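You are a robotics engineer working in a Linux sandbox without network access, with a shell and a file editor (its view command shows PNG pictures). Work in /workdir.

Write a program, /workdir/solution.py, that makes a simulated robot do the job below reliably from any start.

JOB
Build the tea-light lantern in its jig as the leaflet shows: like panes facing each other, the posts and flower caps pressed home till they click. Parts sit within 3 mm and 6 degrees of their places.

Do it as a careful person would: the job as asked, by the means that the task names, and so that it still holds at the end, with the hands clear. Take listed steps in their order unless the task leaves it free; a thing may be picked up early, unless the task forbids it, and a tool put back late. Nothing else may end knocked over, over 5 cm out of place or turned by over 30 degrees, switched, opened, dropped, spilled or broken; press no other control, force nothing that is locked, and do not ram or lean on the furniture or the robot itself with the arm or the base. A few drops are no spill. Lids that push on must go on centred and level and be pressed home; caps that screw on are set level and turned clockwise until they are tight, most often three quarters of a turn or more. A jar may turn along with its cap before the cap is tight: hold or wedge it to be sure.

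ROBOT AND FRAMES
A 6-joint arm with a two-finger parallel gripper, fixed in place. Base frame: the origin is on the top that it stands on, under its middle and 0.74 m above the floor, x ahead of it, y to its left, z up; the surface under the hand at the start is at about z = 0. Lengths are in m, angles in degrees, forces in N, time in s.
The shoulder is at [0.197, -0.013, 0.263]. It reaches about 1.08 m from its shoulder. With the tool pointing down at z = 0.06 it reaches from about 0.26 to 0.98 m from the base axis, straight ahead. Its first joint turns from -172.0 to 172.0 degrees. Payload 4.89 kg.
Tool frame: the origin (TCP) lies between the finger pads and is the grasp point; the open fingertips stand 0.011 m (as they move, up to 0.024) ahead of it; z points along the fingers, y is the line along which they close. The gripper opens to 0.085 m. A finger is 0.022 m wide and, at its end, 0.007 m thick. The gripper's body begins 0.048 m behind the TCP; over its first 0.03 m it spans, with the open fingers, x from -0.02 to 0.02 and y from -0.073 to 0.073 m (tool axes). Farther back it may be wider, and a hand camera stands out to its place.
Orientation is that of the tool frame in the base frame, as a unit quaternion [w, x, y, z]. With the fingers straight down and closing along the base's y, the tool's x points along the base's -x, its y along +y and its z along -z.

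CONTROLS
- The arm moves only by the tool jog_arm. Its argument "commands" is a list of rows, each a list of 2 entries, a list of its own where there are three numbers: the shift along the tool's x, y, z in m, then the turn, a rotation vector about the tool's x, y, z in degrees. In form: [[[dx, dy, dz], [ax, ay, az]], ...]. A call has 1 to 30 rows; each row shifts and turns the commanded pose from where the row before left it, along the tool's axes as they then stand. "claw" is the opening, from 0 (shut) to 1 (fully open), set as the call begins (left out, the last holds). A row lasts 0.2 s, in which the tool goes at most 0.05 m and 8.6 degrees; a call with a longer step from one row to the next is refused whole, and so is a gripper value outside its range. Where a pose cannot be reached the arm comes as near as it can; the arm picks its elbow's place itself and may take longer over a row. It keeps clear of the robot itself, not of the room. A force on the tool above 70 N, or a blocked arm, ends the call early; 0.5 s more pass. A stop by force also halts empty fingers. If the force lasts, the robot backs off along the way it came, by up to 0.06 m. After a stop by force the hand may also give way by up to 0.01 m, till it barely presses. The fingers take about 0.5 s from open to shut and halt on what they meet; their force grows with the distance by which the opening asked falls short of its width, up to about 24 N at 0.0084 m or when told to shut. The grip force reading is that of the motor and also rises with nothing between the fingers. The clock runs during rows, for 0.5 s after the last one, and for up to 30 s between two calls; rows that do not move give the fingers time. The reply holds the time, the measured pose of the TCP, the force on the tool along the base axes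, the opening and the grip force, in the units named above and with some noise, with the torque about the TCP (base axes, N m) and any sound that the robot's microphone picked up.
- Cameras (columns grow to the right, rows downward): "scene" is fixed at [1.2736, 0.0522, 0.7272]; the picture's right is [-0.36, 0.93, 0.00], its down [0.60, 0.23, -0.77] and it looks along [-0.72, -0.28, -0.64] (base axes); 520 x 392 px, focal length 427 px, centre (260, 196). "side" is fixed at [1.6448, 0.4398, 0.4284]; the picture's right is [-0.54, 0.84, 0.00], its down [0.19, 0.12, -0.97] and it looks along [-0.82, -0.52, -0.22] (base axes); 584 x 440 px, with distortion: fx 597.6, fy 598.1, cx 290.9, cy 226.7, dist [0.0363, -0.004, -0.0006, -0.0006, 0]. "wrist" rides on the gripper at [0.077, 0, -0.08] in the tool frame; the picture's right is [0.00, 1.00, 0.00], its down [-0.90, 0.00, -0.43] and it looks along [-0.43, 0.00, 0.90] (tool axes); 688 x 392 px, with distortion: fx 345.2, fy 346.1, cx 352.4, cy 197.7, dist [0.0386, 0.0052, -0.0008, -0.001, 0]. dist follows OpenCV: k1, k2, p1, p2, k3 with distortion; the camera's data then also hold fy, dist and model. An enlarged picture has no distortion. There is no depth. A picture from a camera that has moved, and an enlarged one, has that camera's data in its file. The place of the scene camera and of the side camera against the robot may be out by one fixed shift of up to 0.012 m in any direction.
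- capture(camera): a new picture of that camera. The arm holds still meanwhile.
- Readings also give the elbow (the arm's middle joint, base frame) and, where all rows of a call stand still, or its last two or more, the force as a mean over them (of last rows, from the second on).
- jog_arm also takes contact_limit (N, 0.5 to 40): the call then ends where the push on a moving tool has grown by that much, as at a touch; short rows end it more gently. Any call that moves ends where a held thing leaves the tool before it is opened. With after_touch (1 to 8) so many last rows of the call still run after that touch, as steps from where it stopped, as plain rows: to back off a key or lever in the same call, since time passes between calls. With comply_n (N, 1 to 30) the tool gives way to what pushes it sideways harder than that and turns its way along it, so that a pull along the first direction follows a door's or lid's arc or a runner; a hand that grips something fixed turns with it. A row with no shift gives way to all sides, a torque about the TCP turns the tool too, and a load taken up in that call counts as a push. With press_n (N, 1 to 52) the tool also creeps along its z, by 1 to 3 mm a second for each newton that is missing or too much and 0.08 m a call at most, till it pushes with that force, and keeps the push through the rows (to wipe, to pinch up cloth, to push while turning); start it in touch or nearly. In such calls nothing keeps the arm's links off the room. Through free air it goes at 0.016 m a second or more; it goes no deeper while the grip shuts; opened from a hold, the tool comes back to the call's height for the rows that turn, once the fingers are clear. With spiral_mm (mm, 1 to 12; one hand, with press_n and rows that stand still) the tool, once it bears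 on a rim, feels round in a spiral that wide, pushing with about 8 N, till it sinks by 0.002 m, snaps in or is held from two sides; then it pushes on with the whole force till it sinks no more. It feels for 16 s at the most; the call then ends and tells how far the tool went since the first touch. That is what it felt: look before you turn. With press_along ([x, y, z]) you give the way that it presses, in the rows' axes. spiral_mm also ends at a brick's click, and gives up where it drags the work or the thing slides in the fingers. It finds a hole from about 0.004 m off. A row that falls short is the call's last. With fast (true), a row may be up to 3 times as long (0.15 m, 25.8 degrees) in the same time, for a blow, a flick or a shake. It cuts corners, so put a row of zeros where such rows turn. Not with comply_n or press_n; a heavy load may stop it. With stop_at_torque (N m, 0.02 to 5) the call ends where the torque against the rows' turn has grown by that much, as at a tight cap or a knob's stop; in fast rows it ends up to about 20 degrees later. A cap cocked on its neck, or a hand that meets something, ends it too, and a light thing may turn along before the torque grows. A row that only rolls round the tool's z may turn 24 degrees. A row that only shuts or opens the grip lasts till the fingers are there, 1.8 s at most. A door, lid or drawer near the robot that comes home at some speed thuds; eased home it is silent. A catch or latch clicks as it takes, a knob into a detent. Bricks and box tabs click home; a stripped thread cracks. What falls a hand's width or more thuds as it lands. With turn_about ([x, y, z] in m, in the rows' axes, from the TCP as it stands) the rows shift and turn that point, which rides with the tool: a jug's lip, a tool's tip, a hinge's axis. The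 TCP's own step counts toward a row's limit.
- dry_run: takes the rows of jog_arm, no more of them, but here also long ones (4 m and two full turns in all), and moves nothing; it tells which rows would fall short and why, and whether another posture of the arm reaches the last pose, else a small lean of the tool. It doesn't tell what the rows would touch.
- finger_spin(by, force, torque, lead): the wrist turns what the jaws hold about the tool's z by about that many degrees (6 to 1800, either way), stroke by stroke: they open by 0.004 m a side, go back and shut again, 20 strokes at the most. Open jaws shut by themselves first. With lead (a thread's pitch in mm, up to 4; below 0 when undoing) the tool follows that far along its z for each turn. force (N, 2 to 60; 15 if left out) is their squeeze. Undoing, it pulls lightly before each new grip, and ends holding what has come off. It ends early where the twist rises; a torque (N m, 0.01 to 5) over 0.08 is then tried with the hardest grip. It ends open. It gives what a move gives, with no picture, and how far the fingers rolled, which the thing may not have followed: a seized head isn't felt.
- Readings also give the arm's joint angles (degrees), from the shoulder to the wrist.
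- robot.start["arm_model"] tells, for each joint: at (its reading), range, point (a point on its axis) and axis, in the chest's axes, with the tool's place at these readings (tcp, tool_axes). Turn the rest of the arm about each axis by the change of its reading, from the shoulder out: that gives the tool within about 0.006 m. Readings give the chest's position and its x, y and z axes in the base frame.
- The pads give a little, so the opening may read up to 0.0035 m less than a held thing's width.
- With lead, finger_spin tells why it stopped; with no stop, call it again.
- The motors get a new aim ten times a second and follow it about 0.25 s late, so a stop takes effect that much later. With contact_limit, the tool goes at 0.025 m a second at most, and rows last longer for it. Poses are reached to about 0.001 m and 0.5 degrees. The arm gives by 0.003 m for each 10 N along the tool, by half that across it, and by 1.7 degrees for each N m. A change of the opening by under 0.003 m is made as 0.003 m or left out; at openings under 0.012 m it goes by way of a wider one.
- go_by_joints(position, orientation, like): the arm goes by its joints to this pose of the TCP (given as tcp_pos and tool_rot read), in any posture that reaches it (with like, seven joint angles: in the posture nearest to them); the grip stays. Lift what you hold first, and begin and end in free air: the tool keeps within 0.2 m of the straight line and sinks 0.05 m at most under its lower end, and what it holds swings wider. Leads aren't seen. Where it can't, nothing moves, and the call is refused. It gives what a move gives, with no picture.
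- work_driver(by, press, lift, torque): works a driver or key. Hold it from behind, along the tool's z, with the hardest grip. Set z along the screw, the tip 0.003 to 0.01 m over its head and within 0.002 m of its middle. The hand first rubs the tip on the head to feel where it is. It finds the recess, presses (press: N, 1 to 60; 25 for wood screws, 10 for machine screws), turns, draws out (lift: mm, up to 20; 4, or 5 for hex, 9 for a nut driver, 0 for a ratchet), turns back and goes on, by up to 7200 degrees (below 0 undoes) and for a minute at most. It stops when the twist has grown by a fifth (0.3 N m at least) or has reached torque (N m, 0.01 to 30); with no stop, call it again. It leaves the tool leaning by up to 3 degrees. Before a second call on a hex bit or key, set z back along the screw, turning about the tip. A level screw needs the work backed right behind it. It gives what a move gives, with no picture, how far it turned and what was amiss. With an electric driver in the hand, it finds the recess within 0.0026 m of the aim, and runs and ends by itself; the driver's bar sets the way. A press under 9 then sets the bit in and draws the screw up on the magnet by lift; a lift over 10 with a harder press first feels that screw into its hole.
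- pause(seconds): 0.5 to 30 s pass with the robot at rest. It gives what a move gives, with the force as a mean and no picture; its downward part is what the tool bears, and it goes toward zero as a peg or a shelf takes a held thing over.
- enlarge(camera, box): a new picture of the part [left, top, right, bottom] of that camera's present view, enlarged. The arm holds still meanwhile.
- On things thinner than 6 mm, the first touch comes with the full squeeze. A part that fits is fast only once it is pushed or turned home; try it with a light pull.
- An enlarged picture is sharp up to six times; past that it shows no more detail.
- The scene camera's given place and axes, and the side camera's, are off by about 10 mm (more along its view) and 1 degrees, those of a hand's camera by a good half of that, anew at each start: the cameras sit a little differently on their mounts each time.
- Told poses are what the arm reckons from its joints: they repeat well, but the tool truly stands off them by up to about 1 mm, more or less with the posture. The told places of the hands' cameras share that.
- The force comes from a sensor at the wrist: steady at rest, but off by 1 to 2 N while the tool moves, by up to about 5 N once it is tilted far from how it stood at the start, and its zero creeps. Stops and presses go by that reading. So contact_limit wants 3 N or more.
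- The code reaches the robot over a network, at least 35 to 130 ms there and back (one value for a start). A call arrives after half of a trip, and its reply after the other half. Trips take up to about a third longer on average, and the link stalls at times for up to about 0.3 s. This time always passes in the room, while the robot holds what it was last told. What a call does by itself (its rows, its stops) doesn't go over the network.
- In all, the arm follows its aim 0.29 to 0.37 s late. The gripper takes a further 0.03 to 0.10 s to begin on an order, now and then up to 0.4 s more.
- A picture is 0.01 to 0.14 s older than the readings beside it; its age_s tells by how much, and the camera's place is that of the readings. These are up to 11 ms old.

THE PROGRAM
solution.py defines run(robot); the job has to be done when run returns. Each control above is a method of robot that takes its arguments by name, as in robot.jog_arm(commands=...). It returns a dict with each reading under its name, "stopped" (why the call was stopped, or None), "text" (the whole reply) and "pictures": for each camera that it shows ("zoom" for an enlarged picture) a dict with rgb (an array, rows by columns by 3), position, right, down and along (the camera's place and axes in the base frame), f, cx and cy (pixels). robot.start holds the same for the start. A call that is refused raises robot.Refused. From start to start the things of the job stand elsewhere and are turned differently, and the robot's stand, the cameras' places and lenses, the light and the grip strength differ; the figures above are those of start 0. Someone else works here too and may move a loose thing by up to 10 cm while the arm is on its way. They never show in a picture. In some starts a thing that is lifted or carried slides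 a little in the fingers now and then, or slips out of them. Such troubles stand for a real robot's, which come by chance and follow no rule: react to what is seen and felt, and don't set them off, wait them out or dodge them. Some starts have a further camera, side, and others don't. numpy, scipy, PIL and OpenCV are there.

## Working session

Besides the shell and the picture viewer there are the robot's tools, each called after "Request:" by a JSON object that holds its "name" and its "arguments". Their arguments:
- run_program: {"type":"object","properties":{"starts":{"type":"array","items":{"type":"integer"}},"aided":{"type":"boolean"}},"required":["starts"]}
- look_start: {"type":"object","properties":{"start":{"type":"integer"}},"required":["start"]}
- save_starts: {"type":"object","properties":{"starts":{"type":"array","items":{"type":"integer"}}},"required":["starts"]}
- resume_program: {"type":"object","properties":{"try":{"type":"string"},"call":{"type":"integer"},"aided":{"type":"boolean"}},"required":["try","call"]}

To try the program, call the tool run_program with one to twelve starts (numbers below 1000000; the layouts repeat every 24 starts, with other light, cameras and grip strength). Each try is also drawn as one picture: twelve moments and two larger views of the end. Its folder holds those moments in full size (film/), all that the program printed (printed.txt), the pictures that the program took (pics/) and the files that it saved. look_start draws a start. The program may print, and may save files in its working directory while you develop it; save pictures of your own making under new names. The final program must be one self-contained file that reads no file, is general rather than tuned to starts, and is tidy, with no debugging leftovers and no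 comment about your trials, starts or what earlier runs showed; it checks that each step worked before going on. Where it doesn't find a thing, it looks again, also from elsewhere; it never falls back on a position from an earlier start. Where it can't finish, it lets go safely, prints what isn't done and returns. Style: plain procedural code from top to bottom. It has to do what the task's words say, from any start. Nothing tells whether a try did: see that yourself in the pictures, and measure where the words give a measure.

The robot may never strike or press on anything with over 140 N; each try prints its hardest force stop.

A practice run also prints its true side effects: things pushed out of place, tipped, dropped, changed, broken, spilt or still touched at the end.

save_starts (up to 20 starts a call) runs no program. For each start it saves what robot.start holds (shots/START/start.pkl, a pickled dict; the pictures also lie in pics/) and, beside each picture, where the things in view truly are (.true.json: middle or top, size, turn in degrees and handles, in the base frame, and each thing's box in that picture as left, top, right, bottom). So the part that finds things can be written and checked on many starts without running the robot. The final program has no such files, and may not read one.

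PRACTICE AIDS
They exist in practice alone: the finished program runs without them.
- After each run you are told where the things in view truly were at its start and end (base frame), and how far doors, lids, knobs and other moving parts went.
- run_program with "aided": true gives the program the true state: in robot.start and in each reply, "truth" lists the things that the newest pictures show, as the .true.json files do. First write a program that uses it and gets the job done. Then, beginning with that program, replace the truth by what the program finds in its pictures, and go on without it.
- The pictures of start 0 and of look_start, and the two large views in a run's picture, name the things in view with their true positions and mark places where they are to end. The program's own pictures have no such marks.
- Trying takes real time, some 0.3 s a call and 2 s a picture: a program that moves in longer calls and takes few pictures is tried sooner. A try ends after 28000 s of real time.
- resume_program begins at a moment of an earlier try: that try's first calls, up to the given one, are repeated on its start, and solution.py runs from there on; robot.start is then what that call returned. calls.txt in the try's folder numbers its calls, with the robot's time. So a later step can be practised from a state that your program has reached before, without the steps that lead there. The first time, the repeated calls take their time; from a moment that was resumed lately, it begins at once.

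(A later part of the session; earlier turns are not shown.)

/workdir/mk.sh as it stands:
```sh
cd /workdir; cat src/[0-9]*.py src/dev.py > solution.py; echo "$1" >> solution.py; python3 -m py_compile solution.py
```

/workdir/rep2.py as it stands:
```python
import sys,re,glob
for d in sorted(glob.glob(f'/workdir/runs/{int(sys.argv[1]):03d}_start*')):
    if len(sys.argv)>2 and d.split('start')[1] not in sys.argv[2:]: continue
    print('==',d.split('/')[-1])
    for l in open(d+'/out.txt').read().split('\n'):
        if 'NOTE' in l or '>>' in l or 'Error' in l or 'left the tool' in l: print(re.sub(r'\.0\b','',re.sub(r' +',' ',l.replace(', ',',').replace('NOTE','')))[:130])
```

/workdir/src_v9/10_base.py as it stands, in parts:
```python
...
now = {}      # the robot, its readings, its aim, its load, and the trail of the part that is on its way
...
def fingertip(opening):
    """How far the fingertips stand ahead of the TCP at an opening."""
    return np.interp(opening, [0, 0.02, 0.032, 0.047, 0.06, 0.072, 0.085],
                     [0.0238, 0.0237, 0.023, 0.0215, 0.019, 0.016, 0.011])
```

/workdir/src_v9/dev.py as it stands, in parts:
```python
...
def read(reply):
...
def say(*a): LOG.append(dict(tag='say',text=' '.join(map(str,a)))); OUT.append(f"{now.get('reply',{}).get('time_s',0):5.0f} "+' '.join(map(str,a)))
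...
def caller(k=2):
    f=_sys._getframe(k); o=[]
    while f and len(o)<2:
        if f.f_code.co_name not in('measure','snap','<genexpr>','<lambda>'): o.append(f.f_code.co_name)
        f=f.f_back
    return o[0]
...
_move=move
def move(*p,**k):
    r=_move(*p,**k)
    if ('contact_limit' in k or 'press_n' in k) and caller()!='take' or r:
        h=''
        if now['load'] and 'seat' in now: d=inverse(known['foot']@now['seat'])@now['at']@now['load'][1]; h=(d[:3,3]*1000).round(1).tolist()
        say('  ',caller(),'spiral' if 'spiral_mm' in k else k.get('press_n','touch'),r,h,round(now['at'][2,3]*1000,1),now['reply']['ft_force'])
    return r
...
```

Request:
{"name": "run_program", "arguments": {"starts": [176,177,178,179,180,181], "aided": true}}

```text
start 176: the program ran to its end; ended at 709 s after 392 calls; force stops 0; side effects: none; picture: runs/071_start176/film.png
truly, at the start (base frame, m): brass cup middle [0.609, 0.002, 0.006], turned 20.0 degrees; pink tea light middle [0.84, 0.002, 0.008], turned -47.0 degrees; orange pane middle [0.338, -0.22, 0.054], turned -170.0 degrees; blue pane middle [0.225, -0.239, 0.054], turned -170.0 degrees; orange pane middle [0.234, -0.295, 0.054], turned -170.0 degrees; blue pane middle [0.348, -0.276, 0.054], turned -170.0 degrees; roof frame middle [0.801, -0.233, 0.011], turned -151.0 degrees; corner post middle [0.434, -0.057, 0.068], turned 151.0 degrees; corner post middle [0.386, -0.03, 0.068], turned 151.0 degrees; corner post middle [0.338, -0.003, 0.068], turned 151.0 degrees; corner post middle [0.29, 0.024, 0.068], turned 151.0 degrees; flower cap middle [0.951, -0.092, 0.026], turned -171.0 degrees; flower cap middle [0.959, -0.143, 0.026], turned -121.0 degrees; flower cap middle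 [0.967, -0.194, 0.026], turned -71.0 degrees; flower cap middle [0.975, -0.246, 0.026], turned -21.0 degrees; leaflet middle [0.525, -0.485, 0.133], turned -178.0 degrees
truly, at the end (base frame, m): brass cup middle [0.55, -0.185, 0.033], turned 6.0 degrees; pink tea light middle [0.55, -0.185, 0.037], turned -105.0 degrees; orange pane middle [0.549, -0.233, 0.075], turned -180.0 degrees; blue pane middle [0.502, -0.185, 0.075], turned -90.0 degrees; orange pane middle [0.549, -0.137, 0.075], turned -180.0 degrees; blue pane middle [0.598, -0.185, 0.075], turned -90.0 degrees; roof frame middle [0.55, -0.184, 0.136], turned 180.0 degrees; corner post middle [0.502, -0.233, 0.075], turned -180.0 degrees; corner post middle [0.598, -0.232, 0.075], turned -180.0 degrees; corner post middle [0.597, -0.136, 0.075], turned -180.0 degrees; corner post middle [0.501, -0.137, 0.075], turned 180.0 degrees; flower cap middle [0.502, -0.232, 0.144], turned 165.0 degrees; flower cap middle [0.598, -0.233, 0.144], turned -146.0 degrees; flower cap middle [0.967, -0.194, 0.026], turned -71.0 degrees; flower cap middle [0.598, -0.137, 0.144], turned -28.0 degrees; lantern foot middle [0.549, -0.185, 0.02], turned -180.0 degrees
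The roof frame: DEV drop.
The cap: DEV drop.
The lantern is built.

start 177: the program ran to its end; ended at 794 s after 471 calls; force stops 0; side effects: none; picture: runs/071_start177/film.png
truly, at the start (base frame, m): brass cup middle [0.791, -0.124, 0.006], turned 40.0 degrees; pink tea light middle [0.605, -0.102, 0.008], turned 65.0 degrees; orange pane middle [0.291, -0.339, 0.054], turned -160.0 degrees; blue pane middle [0.182, -0.377, 0.054], turned -160.0 degrees; orange pane middle [0.201, -0.431, 0.054], turned -160.0 degrees; blue pane middle [0.31, -0.392, 0.054], turned -160.0 degrees; roof frame middle [0.758, -0.317, 0.011], turned -58.0 degrees; corner post middle [0.419, -0.071, 0.068], turned -161.0 degrees; corner post middle [0.367, -0.089, 0.068], turned -161.0 degrees; corner post middle [0.315, -0.107, 0.068], turned -161.0 degrees; corner post middle [0.263, -0.125, 0.068], turned -161.0 degrees; flower cap middle [0.932, -0.213, 0.026], turned -178.0 degrees; flower cap middle [0.934, -0.265, 0.026], turned -128.0 degrees; flower cap middle [0.936, -0.317, 0.026], turned -78.0 degrees; flower cap middle [0.937, -0.369, 0.026], turned -28.0 degrees; lantern foot middle [0.55, -0.285, 0.02], turned 180.0 degrees
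truly, at the end (base frame, m): brass cup middle [0.55, -0.285, 0.033], turned 9.0 degrees; pink tea light middle [0.551, -0.285, 0.037], turned 56.0 degrees; orange pane middle [0.55, -0.238, 0.075], turned 180.0 degrees; blue pane middle [0.502, -0.286, 0.075], turned -90.0 degrees; orange pane middle [0.55, -0.334, 0.075], turned -180.0 degrees; blue pane middle [0.598, -0.286, 0.075], turned -90.0 degrees; roof frame middle [0.55, -0.286, 0.136], turned -90.0 degrees; corner post middle [0.502, -0.333, 0.075], turned 180.0 degrees; corner post middle [0.598, -0.334, 0.075], turned 180.0 degrees; corner post middle [0.598, -0.238, 0.075], turned -179.0 degrees; corner post middle [0.502, -0.237, 0.075], turned 180.0 degrees; flower cap middle [0.502, -0.334, 0.144], turned 165.0 degrees; flower cap middle [0.598, -0.334, 0.144], turned -149.0 degrees; flower cap middle [0.936, -0.317, 0.026], turned -78.0 degrees; flower cap middle [0.937, -0.369, 0.026], turned -28.0 degrees; lantern foot middle [0.55, -0.285, 0.02], turned 180.0 degrees
The roof frame: DEV drop.
The cap: DEV drop.
The cap: the fingers did not close on it.
The cap: the fingers met something on their way down.
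The cap: the fingers did not close on it.
The cap: the fingers did not close on it.
The lantern is built.

start 178: the program ran to its end; ended at 823 s after 474 calls; force stops 0; side effects: none; picture: runs/071_start178/film.png
truly, at the start (base frame, m): brass cup middle [0.666, -0.038, 0.006], turned 130.0 degrees; pink tea light middle [0.634, -0.167, 0.008], turned 167.0 degrees; orange pane middle [0.38, -0.336, 0.054], turned 168.0 degrees; blue pane middle [0.267, -0.313, 0.054], turned 168.0 degrees; orange pane middle [0.256, -0.368, 0.054], turned 168.0 degrees; blue pane middle [0.368, -0.392, 0.054], turned 168.0 degrees; roof frame middle [0.733, -0.345, 0.011], turned 166.0 degrees; corner post middle [0.428, -0.09, 0.068], turned -155.0 degrees; corner post middle [0.378, -0.113, 0.068], turned -155.0 degrees; corner post middle [0.328, -0.135, 0.068], turned -155.0 degrees; corner post middle [0.278, -0.158, 0.068], turned -155.0 degrees; flower cap middle [0.872, -0.181, 0.026], turned -148.0 degrees; flower cap middle [0.899, -0.225, 0.026], turned -98.0 degrees; flower cap middle [0.927, -0.269, 0.026], turned -48.0 degrees; flower cap middle [0.955, -0.312, 0.026], turned 2.0 degrees; pane stand middle [0.318, -0.352, 0.013], turned 168.0 degrees
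truly, at the end (base frame, m): brass cup middle [0.55, -0.285, 0.033], turned 107.0 degrees; pink tea light middle [0.55, -0.285, 0.037], turned -177.0 degrees; orange pane middle [0.55, -0.333, 0.075], turned -180.0 degrees; blue pane middle [0.502, -0.285, 0.075], turned -90.0 degrees; orange pane middle [0.55, -0.237, 0.075], turned 180.0 degrees; blue pane middle [0.598, -0.285, 0.075], turned -90.0 degrees; roof frame middle [0.55, -0.285, 0.136], turned 180.0 degrees; corner post middle [0.598, -0.333, 0.075], turned 180.0 degrees; corner post middle [0.502, -0.333, 0.075], turned 180.0 degrees; corner post middle [0.598, -0.237, 0.075], turned -180.0 degrees; corner post middle [0.502, -0.237, 0.075], turned -91.0 degrees; flower cap middle [0.598, -0.333, 0.144], turned -170.0 degrees; flower cap middle [0.502, -0.333, 0.144], turned -145.0 degrees; flower cap middle [0.927, -0.269, 0.026], turned -48.0 degrees; flower cap middle [0.956, -0.312, 0.026], turned 3.0 degrees; lantern foot middle [0.55, -0.285, 0.02], turned 180.0 degrees
The roof frame: DEV drop.
The cap: DEV drop.
The cap: it has to be put down and taken anew.
The cap: it has to be put down and taken anew.
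The cap: it has to be put down and taken anew.
The cap: the fingers did not close on it.
The lantern is built.

start 179: the program ran to its end; ended at 549 s after 326 calls; force stops 0; side effects: none; picture: runs/071_start179/film.png
truly, at the start (base frame, m): brass cup middle [0.539, -0.423, 0.006], turned 175.0 degrees; pink tea light middle [0.712, -0.452, 0.008], turned -11.0 degrees; orange pane middle [0.337, -0.371, 0.054], turned 176.0 degrees; blue pane middle [0.222, -0.363, 0.054], turned 176.0 degrees; orange pane middle [0.218, -0.42, 0.054], turned 176.0 degrees; blue pane middle [0.333, -0.427, 0.054], turned 176.0 degrees; roof frame middle [0.677, -0.323, 0.011], turned 83.0 degrees; corner post middle [0.366, -0.232, 0.068], turned 151.0 degrees; corner post middle [0.318, -0.205, 0.068], turned 151.0 degrees; corner post middle [0.27, -0.178, 0.068], turned 151.0 degrees; corner post middle [0.222, -0.151, 0.068], turned 151.0 degrees; flower cap middle [0.882, -0.163, 0.026], turned -143.0 degrees; flower cap middle [0.913, -0.204, 0.026], turned -93.0 degrees; flower cap middle [0.945, -0.246, 0.026], turned -43.0 degrees; flower cap middle [0.976, -0.288, 0.026], turned 7.0 degrees; pane stand middle [0.277, -0.395, 0.013], turned 176.0 degrees
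truly, at the end (base frame, m): brass cup middle [0.501, -0.284, 0.033], turned 177.0 degrees; pink tea light middle [0.501, -0.284, 0.037], turned -11.0 degrees; orange pane middle [0.5, -0.334, 0.075], turned 180.0 degrees; blue pane middle [0.453, -0.285, 0.075], turned -90.0 degrees; orange pane middle [0.501, -0.237, 0.075], turned 180.0 degrees; blue pane middle [0.549, -0.286, 0.075], turned -90.0 degrees; roof frame middle [0.501, -0.286, 0.136], turned 90.0 degrees; corner post middle [0.452, -0.333, 0.075], turned 180.0 degrees; corner post middle [0.548, -0.333, 0.075], turned 180.0 degrees; corner post middle [0.549, -0.237, 0.075], turned 180.0 degrees; corner post middle [0.453, -0.237, 0.075], turned 180.0 degrees; flower cap middle [0.453, -0.334, 0.144], turned -169.0 degrees; flower cap middle [0.913, -0.204, 0.026], turned -93.0 degrees; flower cap middle [0.945, -0.246, 0.026], turned -43.0 degrees; flower cap middle [0.976, -0.288, 0.026], turned 7.0 degrees; lantern foot middle [0.5, -0.285, 0.02], turned 180.0 degrees
The roof frame: DEV drop.
The cap: DEV drop.
The lantern is built.

start 180: the program ran to its end; ended at 605 s after 399 calls; force stops 0; side effects: none; picture: runs/071_start180/film.png
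truly, at the start (base frame, m): brass cup middle [0.742, -0.228, 0.006], turned -164.0 degrees; pink tea light middle [0.513, -0.02, 0.008], turned 72.0 degrees; orange pane middle [0.721, -0.388, 0.054], turned -45.0 degrees; blue pane middle [0.803, -0.469, 0.054], turned -45.0 degrees; orange pane middle [0.843, -0.428, 0.054], turned -45.0 degrees; blue pane middle [0.761, -0.348, 0.054], turned -45.0 degrees; roof frame middle [0.393, -0.375, 0.011], turned -51.0 degrees; corner post middle [0.563, -0.456, 0.068], turned -51.0 degrees; corner post middle [0.598, -0.498, 0.068], turned -51.0 degrees; corner post middle [0.633, -0.54, 0.068], turned -51.0 degrees; corner post middle [0.668, -0.583, 0.068], turned -51.0 degrees; flower cap middle [0.369, 0.028, 0.026], turned -63.0 degrees; flower cap middle [0.416, 0.052, 0.026], turned -13.0 degrees; flower cap middle [0.462, 0.076, 0.026], turned 37.0 degrees; flower cap middle [0.508, 0.1, 0.026], turned 87.0 degrees
truly, at the end (base frame, m): brass cup middle [0.591, -0.257, 0.033], turned -179.0 degrees; pink tea light middle [0.591, -0.258, 0.037], turned 73.0 degrees; orange pane middle [0.625, -0.224, 0.075], turned -45.0 degrees; blue pane middle [0.625, -0.292, 0.075], turned 45.0 degrees; orange pane middle [0.556, -0.293, 0.075], turned -45.0 degrees; blue pane middle [0.556, -0.225, 0.075], turned -135.0 degrees; roof frame middle [0.591, -0.258, 0.136], turned -45.0 degrees; corner post middle [0.59, -0.326, 0.075], turned -45.0 degrees; corner post middle [0.522, -0.258, 0.075], turned -45.0 degrees; corner post middle [0.59, -0.19, 0.075], turned -45.0 degrees; corner post middle [0.658, -0.258, 0.075], turned -45.0 degrees; flower cap middle [0.369, 0.028, 0.026], turned -63.0 degrees; flower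 cap middle [0.416, 0.052, 0.026], turned -13.0 degrees; flower cap middle [0.462, 0.076, 0.026], turned 37.0 degrees; flower cap middle [0.659, -0.258, 0.144], turned 93.0 degrees; lantern foot middle [0.59, -0.258, 0.02], turned -45.0 degrees
The roof frame: DEV drop.
The cap: DEV drop.
The cap: it has to be put down and taken anew.
The lantern is built.

start 181: the program ran to its end; ended at 729 s after 413 calls; force stops 0; side effects: none; picture: runs/071_start181/film.png
truly, at the start (base frame, m): brass cup middle [0.58, 0.385, 0.006], turned -74.0 degrees; pink tea light middle [0.637, 0.498, 0.008], turned 129.0 degrees; orange pane middle [0.466, 0.068, 0.054], turned -150.0 degrees; blue pane middle [0.366, 0.01, 0.054], turned -150.0 degrees; orange pane middle [0.395, -0.039, 0.054], turned -150.0 degrees; blue pane middle [0.494, 0.019, 0.054], turned -150.0 degrees; roof frame middle [0.78, 0.265, 0.011], turned 70.0 degrees; corner post middle [0.383, 0.192, 0.068], turned -131.0 degrees; corner post middle [0.347, 0.15, 0.068], turned -131.0 degrees; corner post middle [0.311, 0.109, 0.068], turned -131.0 degrees; corner post middle [0.275, 0.067, 0.068], turned -131.0 degrees; flower cap middle [0.775, 0.5, 0.026], turned -102.0 degrees; flower cap middle [0.826, 0.489, 0.026], turned -52.0 degrees; flower cap middle [0.877, 0.479, 0.026], turned -2.0 degrees; flower cap middle [0.928, 0.468, 0.026], turned 48.0 degrees; leaflet middle [0.78, -0.046, 0.133], turned -135.0 degrees
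truly, at the end (base frame, m): brass cup middle [0.556, 0.223, 0.033], turned -90.0 degrees; pink tea light middle [0.556, 0.222, 0.037], turned 125.0 degrees; orange pane middle [0.59, 0.189, 0.075], turned -135.0 degrees; blue pane middle [0.522, 0.189, 0.075], turned -45.0 degrees; orange pane middle [0.523, 0.257, 0.075], turned -135.0 degrees; blue pane middle [0.59, 0.257, 0.075], turned -45.0 degrees; roof frame middle [0.556, 0.223, 0.136], turned 45.0 degrees; corner post middle [0.556, 0.155, 0.075], turned -135.0 degrees; corner post middle [0.624, 0.223, 0.075], turned -135.0 degrees; corner post middle [0.556, 0.291, 0.075], turned -135.0 degrees; corner post middle [0.488, 0.223, 0.075], turned -135.0 degrees; flower cap middle [0.556, 0.155, 0.144], turned -121.0 degrees; flower cap middle [0.624, 0.223, 0.144], turned -71.0 degrees; flower cap middle [0.557, 0.291, 0.144], turned -6.0 degrees; flower cap middle [0.559, 0.248, 0.04], turned -39.0 degrees; lantern foot middle [0.556, 0.223, 0.02], turned -135.0 degrees
The roof frame: DEV drop.
The cap: DEV drop.
^^^^^^^^^^^^^^^^^^^^^^^^^^
KeyError: 'dev: search given up'
```

```bash
cd /workdir; python3 rep2.py 71 | grep -v -E 'grip|put down and' | cut -c1-100
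```

```text
== 071_start176
 plan {10: 0.8821517808269128,13: 0.8973080153325751}
 473 >> The roof frame: DEV drop.
 494 #77 stray 3 views [634,-190] 0.62 [589,-198,139] t 10 | true-est [-0.1,-0.2,-0] t10
 514 #80 stray 3 views [589,-198] 0.83 [589,-198,139] t 10 | true-est [0.2,0.2,-0.3] t10
 632 >> The cap: DEV drop.
 657 #101 stray 3 views [672,-156] 0.69 [736,6,2] t 4 | true-est [-0.1,-0.1,1] t0
 672 #104 stray 3 views [736,6] 0.84 [736,6,3] t 1 | true-est [0.2,0,-0] t0
 706 >> The lantern is built.
== 071_start177
 plan {10: 0.7689491913042981,12: 0.9877783823453551}
 378 >> The roof frame: DEV drop.
 400 #71 stray 3 views [634,-290] 0.64 [582,-284,138] t 8 | true-est [0.1,-0.1,-0.4] t8
 420 #74 stray 3 views [582,-284] 0.80 [582,-284,138] t 8 | true-est [0.1,0.2,-0.5] t8
 502 >> The cap: DEV drop.
 524 #88 stray 3 views [631,-332] 0.60 [630,-328,21] t 42 | true-est [-0.3,0.1,1.5] t41
 540 #91 stray 3 views [630,-328] 0.83 [631,-328,22] t 41 | true-est [0.3,0.1,0.3] t41
 553 ! None stopped in row 1: the held thing left the tool; the commande [0.6455,-0.3334,0.043]
 553 >> The cap: the fingers did not close on it.
 572 #97 stray 3 views [629,-327] 0.60 [632,-325,20] t 31 | true-est [0.5,-0.7,0.4] t30
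 589 #100 stray 3 views [632,-325] 0.87 [633,-326,20] t 30 | true-est [0.2,-0.3,0.6] t30
 598 >> The cap: the fingers met something on their way down.
 616 #104 stray 3 views [632,-325] 0.64 [632,-325,19] t 28 | true-est [0.5,-0,1] t30
 633 #107 stray 3 views [632,-325] 0.84 [633,-326,20] t 30 | true-est [0.2,-0.1,0.5] t30
 656 >> The cap: the fingers did not close on it.
 676 #111 stray 3 views [632,-325] 0.66 [633,-324,20] t 31 | true-est [0.6,-0,0.2] t30
 695 #114 stray 3 views [633,-324] 0.88 [633,-324,20] t 30 | true-est [0.5,-0.5,0.2] t30
 717 >> The cap: the fingers did not close on it.
 739 #118 stray 3 views [632,-324] 0.68 [633,-324,20] t 31 | true-est [0.1,0.1,0] t30
 758 #121 stray 3 views [633,-324] 0.86 [633,-324,20] t 30 | true-est [0.1,0.4,0.2] t30
 792 >> The lantern is built.
== 071_start178
 plan {10: 0.9716800259199133,12: 0.9328925499525444}
 370 >> The roof frame: DEV drop.
 390 #74 stray 3 views [600,-285] 0.65 [546,-282,140] t 0 | true-est [-0.2,0.1,0.6] t0
 412 #77 stray 3 views [546,-282] 0.76 [546,-282,140] t 0 | true-est [0.1,0.2,0.2] t0
 491 >> The cap: DEV drop.
 516 #94 stray 3 views [628,-324] 0.11 [484,-509,47] t 3 | true-est [-34.9,-178.9,89.1] t0
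 531 #97 stray 3 views [750,-252] 0.20 [915,-269,37] t 58 | true-est [-13.7,7.2,3.5] t0
 546 #100 stray 3 views [872,-181] 0.85 [980,-371,3] t 178 | true-est [-0.3,0.2,-0.1] t180
 563 #103 stray 3 views [980,-371] 0.77 [980,-371,4] t 178 | true-est [-0.2,0.3,0.6] t180
 609 #107 stray 3 views [742,-95] 0.48 [745,-99,3] t 163 | true-est [2.1,1,-0.5] t180
 623 #110 stray 3 views [745,-99] 0.61 [745,-97,4] t 178 | true-est [0.2,-0.3,1] t180
 670 #114 stray 3 views [622,-24] 0.34 [679,-37,6] t 178 | true-est [-1.1,0.3,2.5] t180
 685 #117 stray 3 views [679,-37] 0.70 [679,-38,4] t 177 | true-est [0,0.1,0.9] t180
 732 #121 stray 3 views [742,-95] 0.78 [736,-90,2] t 5 | true-est [-0.1,-0.7,0.9] t0
 747 #124 stray 3 views [736,-90] 0.85 [737,-90,4] t 1 | true-est [0.1,-0.2,-0.7] t0
 756 >> The cap: the fingers did not close on it.
 775 #129 stray 3 views [737,-90] 0.74 [738,-90,3] t 6 | true-est [-0.9,-0.9,0.3] t0
 788 #132 stray 3 views [738,-90] 0.85 [738,-91,3] t 1 | true-est [0.4,-0.6,-0.5] t0
 820 >> The lantern is built.
== 071_start179
 plan {10: 0.794968330709149,11: 0.9634084525634917}
 384 >> The roof frame: DEV drop.
 403 #71 stray 3 views [587,-296] 0.57 [536,-286,138] t 7 | true-est [-0.3,-0,0.3] t7
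 426 #74 stray 3 views [536,-286] 0.77 [536,-285,138] t 7 | true-est [-0.5,0.1,0.1] t7
 476 >> The cap: DEV drop.
 498 #83 stray 3 views [482,-332] 0.61 [490,-328,140] t 2 | true-est [0.5,0.4,-0.3] t0
 515 #86 stray 3 views [490,-328] 0.86 [490,-327,140] t 0 | true-est [-0.7,0.2,-0.1] t0
 546 >> The lantern is built.
== 071_start180
 plan {10: 0.7890839470430712,11: 0.829347717532519}
 372 >> The roof frame: DEV drop.
 398 #71 stray 3 views [599,-317] 0.59 [568,-280,139] t 7 | true-est [-0.6,-0.5,-0] t7
 418 #74 stray 3 views [568,-280] 0.80 [568,-281,138] t 7 | true-est [-0.4,-0.6,0.2] t7
 465 >> The cap: DEV drop.
 489 #85 stray 3 views [646,-150] 0.84 [648,-138,5] t 178 | true-est [-0.2,0.3,1.8] t180
 504 #88 stray 3 views [648,-138] 0.65 [648,-138,4] t 178 | true-est [-0.2,-0.2,0.8] t180
 556 #92 stray 3 views [400,-449] 0.71 [404,-433,3] t 5 | true-est [0.6,-0.2,-0.2] t0
 570 #95 stray 3 views [404,-433] 0.83 [404,-432,3] t 0 | true-est [0.2,0.1,-0.3] t0
 603 >> The lantern is built.
== 071_start181
 plan {10: 0.8544655798530398,14: 0.8668370295639763}
 392 >> The roof frame: DEV drop.
 413 #71 stray 3 views [626,270] 0.67 [596,239,134] t 5 | true-est [0.1,0.6,0.3] t5
 433 #74 stray 3 views [596,239] 0.82 [596,239,135] t 5 | true-est [-0.1,-0.5,-0.1] t5
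 586 >> The cap: DEV drop.
 607 #101 stray 3 views [553,259] 0.16 [602,180,57] t 167 | true-est [49.4,-65.2,3.6] t125
 627 #104 stray 3 views [741,364] 0.09 [636,225,153] t 20 | true-est [6.4,13.4,-4.4] t0
 643 #107 stray 3 views [929,469] 0.07 [1011,633,92] t 27 | true-est [511.7,125.5,-207.8] t0
 660 #110 stray 3 views [557,423] 0.07 [548,248,139] t 153 | true-est [44.3,-4.3,-1.7] t0
 676 #113 stray 3 views [357,223] 0.14 [550,243,29] t 116 | true-est [4.8,-14.2,-0.4] t125
 694 #116 stray 3 views [757,223] 0.14 [612,214,99] t 153 | true-est [-33.7,-3.2,-33.9] t0
 711 #119 stray 3 views [557,23] 0.19 [652,-60,50] t 22 | true-est [25.6,251,20.5] t0
 if now['nspots']>MAXSPOTS: raise KeyError('dev: search given up')
KeyError: 'dev: search given up'
```

```bash
cd /workdir; python3 - <<'E'
s=open('src/dev.py').read()
s=s.replace("    r=_move(*p,**k)\n","    r=_move(*p,**k)\n    if caller()=='take' and 'opening' in k and now.get('ndrop'): say('  NOTE closed',round(now['width']*1000,1),'z',round((now['at'][2,3]-fingertip(now['width']))*1000,1),now['reply']['ft_force'])\n",1)
open('src/dev.py','w').write(s)
E
bash mk.sh "STATE=('/workdir/runs/061_start150/log.pkl',12,True); ONLY=[12]; TRIES=22; REDROP=[(-0.2,0.0,.012),(0.0,-0.2,.012),(-0.15,-.15,.012),(-0.078,0.03,.04,35),(0.055,-0.075,.04,35),(-0.08,-0.055,.035,35)]"
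```

```text
(no output)
```

Request:
{"name": "resume_program", "arguments": {"try": "060_start150", "call": 302, "aided": true}}

```text
start 150: the program ran to its end; ended at 862 s after 229 calls; force stops 0; side effects: none; picture: runs/072_start150/film.png
truly, at the start (base frame, m): brass cup middle [0.408, -0.417, 0.006], turned -55.0 degrees; pink tea light middle [0.271, -0.133, 0.008], turned -59.0 degrees; orange pane middle [0.801, -0.295, 0.054], turned -58.0 degrees; blue pane middle [0.861, -0.393, 0.054], turned -58.0 degrees; orange pane middle [0.91, -0.363, 0.054], turned -58.0 degrees; blue pane middle [0.849, -0.265, 0.054], turned -58.0 degrees; roof frame middle [0.453, -0.137, 0.011], turned -137.0 degrees; corner post middle [0.632, -0.52, 0.068], turned -28.0 degrees; corner post middle [0.68, -0.546, 0.068], turned -28.0 degrees; corner post middle [0.728, -0.572, 0.068], turned -28.0 degrees; corner post middle [0.777, -0.598, 0.068], turned -28.0 degrees; flower cap middle [0.364, 0.054, 0.026], turned -69.0 degrees; flower cap middle [0.412, 0.073, 0.026], turned -19.0 degrees; flower cap middle [0.46, 0.092, 0.026], turned 31.0 degrees; flower cap middle [0.509, 0.111, 0.026], turned 81.0 degrees; lantern foot middle [0.591, -0.258, 0.02], turned -45.0 degrees
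truly, at the end (base frame, m): brass cup middle [0.591, -0.258, 0.033], turned -14.0 degrees; pink tea light middle [0.591, -0.257, 0.037], turned -77.0 degrees; orange pane middle [0.625, -0.225, 0.075], turned -45.0 degrees; blue pane middle [0.625, -0.291, 0.075], turned -135.0 degrees; orange pane middle [0.557, -0.292, 0.075], turned -45.0 degrees; blue pane middle [0.558, -0.224, 0.075], turned -135.0 degrees; roof frame middle [0.591, -0.257, 0.136], turned -135.0 degrees; corner post middle [0.591, -0.19, 0.075], turned -45.0 degrees; corner post middle [0.659, -0.258, 0.075], turned -45.0 degrees; corner post middle [0.523, -0.258, 0.075], turned -45.0 degrees; corner post middle [0.591, -0.326, 0.075], turned 45.0 degrees; flower cap middle [0.364, 0.054, 0.026], turned -69.0 degrees; flower cap middle [0.659, -0.257, 0.144], turned -55.0 degrees; flower cap middle [0.591, -0.189, 0.144], turned 89.0 degrees; flower cap middle [0.509, 0.111, 0.026], turned 81.0 degrees; lantern foot middle [0.591, -0.258, 0.02], turned -45.0 degrees
The cap: DEV drop 1.
The cap: DEV drop 2.
The cap: DEV drop 3.
The cap: DEV drop 4.
The cap: DEV drop 5.
The cap: DEV drop 6.
The cap: it slipped out of the fingers.
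The lantern is built.
```

```bash
cd /workdir; python3 rep2.py 72 | grep -v -E 'stray|DEV drop [0-9]\.$' | sed -E 's/\(\[-381[^)]*\),\(\[48,48,144\],0\),//; s/,\(\[-319.*//' | cut -c1-110
```

```text
== 072_start150
 470 DEV drop -0.2 0 0.012 [([-200,-1,3],0)
 504 grip [ 449. -118.] tilt 0 low 0.0015 roll 145 stretch 0.28 room [ 3. 49. 58.]
 515 closed 30.8 z 2.6 [-0.1,0.7,-0.4]
 523 DEV drop 0 -0.2 0.012 [([-1,-201,3],0)
 558 grip [ 448. -399.] tilt 0 low 0.0015 roll 105 stretch 0.44 room [ 3. 37. 46.]
 569 closed 30.8 z 1.6 [-0.5,0.8,0.1]
 577 DEV drop -0.15 -0.15 0.012 [([-150,-149,3],0)
 612 grip [ 379. -257.] tilt 0 low 0.0015 roll 64 stretch 0.288 room [ 3. 51. 69.]
 622 closed 31.2 z 1.8 [-0.4,1,0.1]
 635 DEV drop -0.078 0.03 0.04 [([-100,33,10],28)
 669 grip [ 544. -165.] tilt 0 low 0.0015 roll 17 stretch 0.298 room [ 4. 5. 12.]
 681 closed 30.8 z 6.6 [1.8,0.6,1.3]
 694 DEV drop 0.055 -0.075 0.04 [([61,-72,22],43)
 729 grip [ 584. -350.] tilt 0 low 0.0015 roll -140 stretch 0.591 room [ 4. 6. 10.]
 740 closed 29.6 z 17.1 [-5.4,-1.3,7.5]
 751 DEV drop -0.08 -0.055 0.035 [([-79,-51,23],48)
 786 grip [ 501. -239.] tilt -10 low 0.0015 roll -29 stretch 0.24 room [4. 7. 8.]
 796 closed 28.3 z 15.9 [-2.5,3.8,3.3]
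 802 ! None stopped in row 11: the held thing left the tool; the command [0.5904,-0.1901,0.2049]
 802 >> The cap: it slipped out of the fingers.
 831 grip [ 575. -198.] tilt 0 low 0.0015 roll -99 stretch 0.402 room [ 9. 19. 29.]
 841 closed 30.8 z 142.6 [0.3,0.7,1.2]
 860 >> The lantern is built.
```

```bash
cd /workdir && ls && wc -l src/*.py && cat src/60_job.py
```

```text
__pycache__
casts.npy
det.pkl
e1.py
e10.py
e11.py
e12.py
e13.py
e2.py
e3.py
e4.py
e5.py
e6.py
e7.py
e8.py
e9.py
ed.py
eq.py
exp.py
final_a.py
final_b.py
final_c.py
k10.pkl
last.sh
lay.py
layouts.pkl
lib0.py
lim.txt
m6_cam.npy
m6_tcp.npy
mk.sh
o1.txt
o2.txt
off.py
p1.py
p2.py
p3.py
p4.py
panes.pkl
pics
pole2.pkl
posts.py
r2.py
rep.py
rep2.py
roof2.json
runs
sh.py
sheet.py
shots
sim.py
sim_old.py
solution.py
src
src_v0
src_v1
src_v2
src_v3
src_v4
src_v5
src_v6
src_v7
src_v8
src_v9
st.py
start0
t1.py
t10.py
t11.py
t12.py
t13.py
t14.py
t15.py
t16.py
t17.py
t18.py
t19.py
t2.py
t20.py
t21.py
t22.py
t23.py
t24.py
t25.py
t26.py
t27.py
t28.py
t29.py
t3.py
t30.py
t31.py
t32.py
t33.py
t34.py
t35.py
t36.py
t37.py
t38.py
t39.py
t4.py
t40.py
t41.py
t42.py
t43.py
t44.py
t45.py
t46.py
t47.py
t48.py
t49.py
t5.py
t50.py
t51.py
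t52.py
t53.py
t6.py
t7.py
t70.py
t71.py
t72.py
t8.py
t9.py
tab.py
views.pkl
vis0.py
x_drop.py
x_drop2.py
x_flat.py
x_tip.py
  142 src/10_base.py
  219 src/20_edges.py
  129 src/25_search.py
  203 src/30_models.py
  231 src/40_plan.py
  200 src/50_look.py
  331 src/60_job.py
  184 src/dev.py
 1639 total


# ---------------------------------------------------------------- holding a part
# A hold is a part together with the tool's pose in its frame.

TRIES = 15
TILTS = (0, -10, 10, -20, 20, -30, 30, -40, 40)


def holds(part, tilts=TILTS, rests=(np.eye(4),), bother=0, over=None, **changes):
    """The holds at these tilts of the tool on a part that rests in one of these poses, the best first.
    With over, the part is not set in but put down, turned over by that angle. A tilted finger
    holds a flat part with its lower corner."""
    part, result = dict(part, over=over, **changes), []
    tip = fingertip(part["width"])
    for tilt, side in grid(tilts, part["sides"]):
        corner = np.clip(tilt / 3000, -0.006, 0.006) * (part["inset"] < 0.01)
        T = hand((0, side, 0), 0, tilt) @ pose((-corner, 0, part["inset"] - tip))
        T = raised(T, part["low"] - carry(T, grid([-0.011, 0.011], [0], [tip]))[:, 2].min())
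        result += [dict(part, tilt=tilt, rest=rest, grip=inverse(rest) @ T,
                        bother=bother + abs(tilt - tilts[0]) / 8 + k / 2) for k, rest in enumerate(rests)]
    return result


def stray_holds(part):
    """The holds on a part that may lie anyhow. The last of them only move it to where the first can be taken."""
    def lying(height, places, yaws=(0,)):
        return [spin(yaw) @ pose((-z, 0, height), (0, 90, 0)) for z in places for yaw in yaws]

    def on_face(places, yaws):
        return [T @ spin(90) for T in lying(0.0015, places, yaws)]

    kind, slanted, overturned = part["kind"], (-45, -55, -35), [pose(part["size"][3] * UP, (0, 180, 0))]
    if kind in ("cup", "tea light", "cap"):
        high = part["size"][3] - 0.005
        return (holds(part, low=max(part["low"], 0.0015)) + holds(part, bother=2, low=high)
                + holds(part, (-65,), overturned, 0, 120, low=0.001) + holds(part, TILTS, overturned, 10, 0, low=high))
    if kind == "post":
        low = dict(low=0.002, inset=0.009, hover=0.06, lift=0.04)
        best = holds(part, slanted, lying(0.009, (0.07, 0.085, 0.055)), 0, 90, **low)
        anywhere = lying(0.009, (0.05, 0.03, 0.07, 0.01, 0.09), (0, 180))
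        return holds(part) + best + holds(part, (0, -25), anywhere, 10, 0, then=best[0], **low)
    if kind == "pane":
        aslant = dict(held_edges=part["outline"], short=0.042, lift=0.04)
        flat = dict(aslant, width=0.085, low=0.0, inset=0.005, held=(0.9, 3, 10, 10, 0.5, 0.5))
        best = (holds(part, slanted + (-25, -62), on_face([0.08], [0]), **flat)
                + holds(part, (35, 25), on_face([0.08], [180]), 3, **flat)
                + holds(part, slanted, lying(0.0425, [0.08]), low=0.055, held=(3, 0.5, 10, 0.3, 10, 0.5), **aslant))
        on_edge = lying(0.0425, (0.048, 0.025, 0.071), (0, 180)) + overturned + [np.eye(4)]
        others = (holds(part, (0, -25), on_face((0.048, 0.075, 0.02), (0, 180)), 14, 0, then=best[0], **flat)
                  + holds(part, TILTS, on_edge, 14, 0, then=best[0], low=0.062, **aslant))
        return holds(part) + best + others
    return holds(part)


def opening_for(hold):
    return min(FULL_OPENING, hold["width"] + 0.014)


def ways_in(hold, held):
    """Each way round that a held part can be set in: its cost, and the seat turned that way."""
    balls, boxes = hand_balls(opening_for(hold)), obstacles()
    turned = [hold["seat"] @ spin(yaw) for yaw in range(0, 360, hold["turn"])]
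    return [(cost(raised(known["foot"] @ T @ inverse(held), hold["short"]), balls, boxes), T) for T in turned]


def choose_hold(options, places):
    """The easiest of these holds on any of the parts at these poses, and that pose turned to suit it.
    What has been tried on this part already is not readily tried again."""
    choices = []
    for hold in options:
        bother, balls = hold["bother"], hand_balls(opening_for(hold))
        if bother >= min((choice[0] for choice in choices), default=np.inf):
            continue
        if hold["over"] is None:
            bother += min(12, *(choice[0] / 4 for choice in ways_in(hold, inverse(hold["grip"]))))
        for place in places:
            boxes = obstacles(but=place)
            for T in (place @ spin(yaw) for yaw in range(0, 360, hold["turn"])):
                if T[2, :3] @ hold["rest"][2, :3] > 0.5:
                    grasp = T @ hold["grip"]
                    repeats = sum(gap(grasp, old) < 0.012 and angle_between(grasp, old) < 25 for old in now["tried"])
                    effort = cost_from_above(grasp, balls, boxes) + strain(raised(grasp, hold["lift"]))
                    choices.append((bother + 4 * repeats + effort, hold, T))
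    hold, T = easiest(choices)
    now["tried"].append(T @ hold["grip"])
    return hold, T


def backed_off(T, distance):
    """A tool pose moved up in the plane of its pads."""
    return shifted(T, distance * (UP - T[2, 1] * T[:3, 1]))


def approach(hold, place):
    """Go over a part, and measure it if it stands upright. Gives its pose, and whether it is there."""
    travel(backed_off(place @ hold["grip"], hold["hover"]), opening_for(hold))
    if place[2, 2] < 0.995:
        return place, True
    found, share, _ = measure(hold["edges"], place, hold["waiting"])
    return pose((*found[:2, 3], place[2, 3]), np.degrees(np.arctan2(found[1, 0], found[0, 0])) * UP), share > 0.35


def take(hold, place):
    """Lower the fingers round a part, grip it and lift it clear."""
    grasp, by_edges = place @ hold["grip"], hold["width"] > 0.08
    now.update(aim=now["at"], clicked=False)
    move(backed_off(grasp, hold["hover"] - 0.015))
    if move(raised(grasp, -0.004 * by_edges), step=0.005, contact_limit=5):
        height = (now["at"] - grasp)[2, 3]
        if height > 0.002:
            raise Trouble("the fingers met something on their way down")
        grasp = raised(grasp, height + 0.002 * (not by_edges))
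        move(grasp)
    move(rest=1, opening=hold["width"] - 0.012 if by_edges else 0)
    if abs(now["width"] - hold["width"]) > min(0.004, hold["width"] / 2):
        raise Trouble("the fingers did not close on it")
    now["load"] = hold, inverse(grasp) @ place
    move(raised(grasp, 0.025), step=0.01)
    move(raised(grasp, hold["lift"]), step=0.03)


def release():
    hold, now["load"] = now["load"][0], None
    move(rest=1, opening=opening_for(hold))
    move(now["at"] @ pose(-0.02 * UP), within_reach(raised(now["at"] @ pose(-0.02 * UP), hold["hover"] - 0.02)))


def put_down():
    """Set the held part down on a free spot near the jig, where it is easy to take again."""
    (hold, held), boxes, choices = now["load"], obstacles(), []
    balls, over = hand_balls(opening_for(hold), now["load"]), hold["over"] or 0
    height = -lowest(hand((0, 0, 0), 0, hold["tilt"] + over), balls)
    for radius, bearing, heading in grid([0.19, 0.27], range(0, 360, 15), range(0, 360, 30)):
        spot = carry(known["foot"], radius * spin(bearing)[:3, 0])
        T = hand(spot + (height + 0.005) * UP, heading, hold["tilt"] + over)
        later = cost_from_above(T @ held @ hold.get("then", hold)["grip"], hand_balls(opening_for(hold)), boxes)
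        crowding = 100 * max(0, 0.12 - distances([spot], boxes)[1:].min())
        choices.append((cost_from_above(T, balls, boxes) + later + crowding, raised(T, 0.015)))
    goal = easiest_goal(choices, balls)
    if goal is None:
        raise Trouble("there is no place to put it down")
    travel(goal)
    move(raised(goal, -0.015 if over > 90 else -0.023), step=0.004, contact_limit=3)
    now["source"] = now["at"] @ held
    release()


def let_go():
    """Put down what is held, or else open the fingers a little and rise clear."""
    if now["load"]:
        put_down()
    move(rest=1, opening=now["width"] + 0.012)
    out, _ = way_out(now["at"], hand_balls(now["width"]), obstacles())
    move(out, within_reach(raised(out, np.clip(0.2 - out[2, 3], 0.02, 0.07))))


# ---------------------------------------------------------------- the steps

def colour_at(place):
    pixels = project(seen_in["pane"], carry(place, grid(np.linspace(-0.04, 0.04, 9), [0], [0.093])))
    columns, rows = np.rint(pixels[in_picture(seen_in["pane"], pixels)]).astype(int).T
    return max(("orange", "blue"), key=lambda colour: colour_maps(seen_in["pane"])[colour][rows, columns].sum())


def fetch(part):
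    """Take the handiest of the waiting parts. From here on it has a trail, by which it can be found again."""
    kind = part["kind"]
    for _ in range(3):
        locate(kind)
        places = known[kind] @ pose(waiting[kind])
        hold, place = choose_hold(holds(part), [T for T in places if kind != "pane" or colour_at(T) == part["colour"]])
        found, there = approach(hold, place)
        if there:
            break
    waiting[kind] = waiting[kind][[gap(T, place) > 0.001 for T in places]]
    now.update(source=found, trail=[place[:3, 3]])
    if not there:
        raise Trouble("it is not where it was seen")
    take(hold, found)


def retrieve(part):
    """Find a part that has got away and take it again, unless it turns out to sit on its seat."""
    place, seat = find_stray(part), known["foot"] @ part["seat"]
    now.update(source=place, trail=[place[:3, 3]])
    if gap(place, seat) > part["play"] or place[2, 2] < 0.997:
        hold, place = choose_hold(stray_holds(part), [place])
        found, there = approach(hold, place)
        if not there:
            raise Trouble("it is not where it was seen")
        take(hold, found)


def measure_load(edges, spans):
    """Measure how the part sits in the fingers, where it may have slid or swung. A round part rights
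    itself on its seat, so only its place counts."""
    hold, held = now["load"]
    pivot = pose(carry(inverse(held), (fingertip(hold["width"]) - hold["inset"]) * UP))
    believed = now["at"] @ held @ pivot
    found, share, _ = measure(placed(inverse(pivot), edges), believed, spans)
    if hold["turn"] < 90:
        found[:3, :3] = believed[:3, :3]
    if share > 0.3:
        now["load"] = hold, inverse(now["at"]) @ found @ inverse(pivot)


def measure_lantern():
    """Follow the foot through the play that it has in its jig."""
    foot, share, _ = measure(lantern_edges(), known["foot"], (2, 2, 0, 0, 0, 1))
    if share > 0.3 and gap(foot, known["foot"]) < 0.003:
        known["foot"] = foot


def set_in():
    """Bring the held part over its seat and lower it in, feeling for the way if it lands on an edge."""
    hold = now["load"][0]
    seat, = easiest(ways_in(*now["load"]))

    def tool_at(height):
        return raised(known["foot"] @ seat @ inverse(now["load"][1]), height)

    def height():
        return (inverse(known["foot"] @ seat) @ now["at"] @ now["load"][1])[2, 3]

    for swing in (0, 3.5, 3.5, 3.5):
        travel(tool_at(hold["entry"] + max(0.032, hold["hover"] - 0.015)))
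        measure_load(hold.get("held_edges", hold["edges"]), np.maximum(hold["held"], (0, 0, 0, 0, swing, 0)))
        if hold["kind"] == "post":
            measure_load(TIP_EDGES, (0, 0, 0, 0.4, 3.5, 0))
        if now["at"][2, 2] < -0.85:
            measure_lantern()
        now["aim"] = now["at"]
        move(tool_at(hold["entry"] + 0.008), rest=3)
        now["aim"] = now["at"]
        move(tool_at(hold["entry"] + 0.003), tool_at(max(-0.002, hold["short"] - 0.015)), step=0.005, contact_limit=5)
        for feel in ({}, {}, {"spiral_mm": 2.5}):
            if hold["kind"] != "pane" and height() > hold["short"]:
                move(rest=4, press_n=8, press_along=(-now["at"][2, :3]).tolist(), **feel)
        if height() < hold["short"]:
            return release()
        move(raised(now["at"], hold["entry"] + 0.02 - height()), step=0.01)
    raise Trouble("it would not go in")


def is_seated(part):
    """Look from above whether a part sits on its seat; one that is yet to click stands a little proud."""
    hold, place = choose_hold(holds(part), [raised(known["foot"] @ part["seat"], part["short"])])
    place = raised(place, (0.001 if part["press"] else 0) - part["short"])
    travel(raised(place @ hold["grip"], hold["hover"]), opening_for(hold))
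    found, share, view = measure(part.get("seated_edges", part["edges"]), place, part["seated"])
    colour = likeness(view, lies_of(part)[0][1][:1], found[None])[0]
    return share > 0.35 and colour > 0.2 and gap(found, place) < part["play"]


def press_home(part):
    """Press on a part with the shut fingers until it clicks."""
    place = known["foot"] @ part["seat"]
    top = carry(place, (part["press"] + fingertip(0)) * UP)
    balls, boxes = hand_balls(0), obstacles()
    heading = np.degrees(np.arctan2(-now["at"][0, 1], now["at"][1, 1]))
    T, = easiest((cost(T, balls, boxes), T) for T in (hand(top, heading + turn) for turn in range(0, 360, 30)))
    travel(raised(T, 0.01), 0)
    now["aim"] = now["at"]
    if move(raised(T, 0.005), raised(T, -0.004), step=0.004, contact_limit=4):
        for force in (20, 28, 36):
            move(rest=3, press_n=force)
            if now["clicked"]:
                break
    move(raised(now["at"], 0.04))
    if not now["clicked"]:
        raise Trouble("it did not click home")


def bring_to_seat(part):
    """Get a part onto its seat, from where it waits or from where it has got to."""
    if not now["trail"]:
        fetch(part)
    elif not is_seated(part):
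        retrieve(part)
    if now["load"] and now["load"][0]["over"] is not None:
        raise Trouble("it has to be put down and taken anew")
    if now["load"]:
        set_in()
        if not is_seated(part):
            raise Trouble("it does not sit right")


def install(part):
    """Do one step of the leaflet, trying again from wherever a failed try leaves the part."""
    troubles = []
    now.update(trail=[], tried=[])
    for _ in range(TRIES):
        try:
            if troubles:
                look_round()
                let_go()
            bring_to_seat(part)
            if part["press"]:
                press_home(part)
            built.append(part)
            return
        except (Trouble, now["robot"].Refused) as trouble:
            print(f"The {part['kind']}: {trouble}.")
            troubles.append(str(trouble))
            if troubles[-4:] == [str(trouble)] * 4 and not now["load"]:
                break
    raise Trouble(f"the {part['kind']} could not be set in")


def run(robot):
    for table in (now, known, seen_in, waiting, built):
        table.clear()
    now.update(robot=robot, load=None, mount=np.eye(4), table={})
    read(robot.start)
    now["aim"] = now["at"]
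    waiting.update({kind: SLOTS.get(kind, np.zeros((1, 3))) for kind in PARTS})
    try:
        survey()
        for part in STEPS:
            install(part)
        move(within_reach(raised(now["at"], 0.1)))
        print("The lantern is built.")
    except (Trouble, robot.Refused) as trouble:
        print(f"Stopped, as {trouble}. Not done: {', '.join(part['kind'] for part in STEPS[len(built):])}.")
    try:
        let_go()
    except (Trouble, robot.Refused):
        if now["load"]:
            move(raised(now["at"], -now["at"][2, 3]), step=0.005, contact_limit=3)
            release()
```

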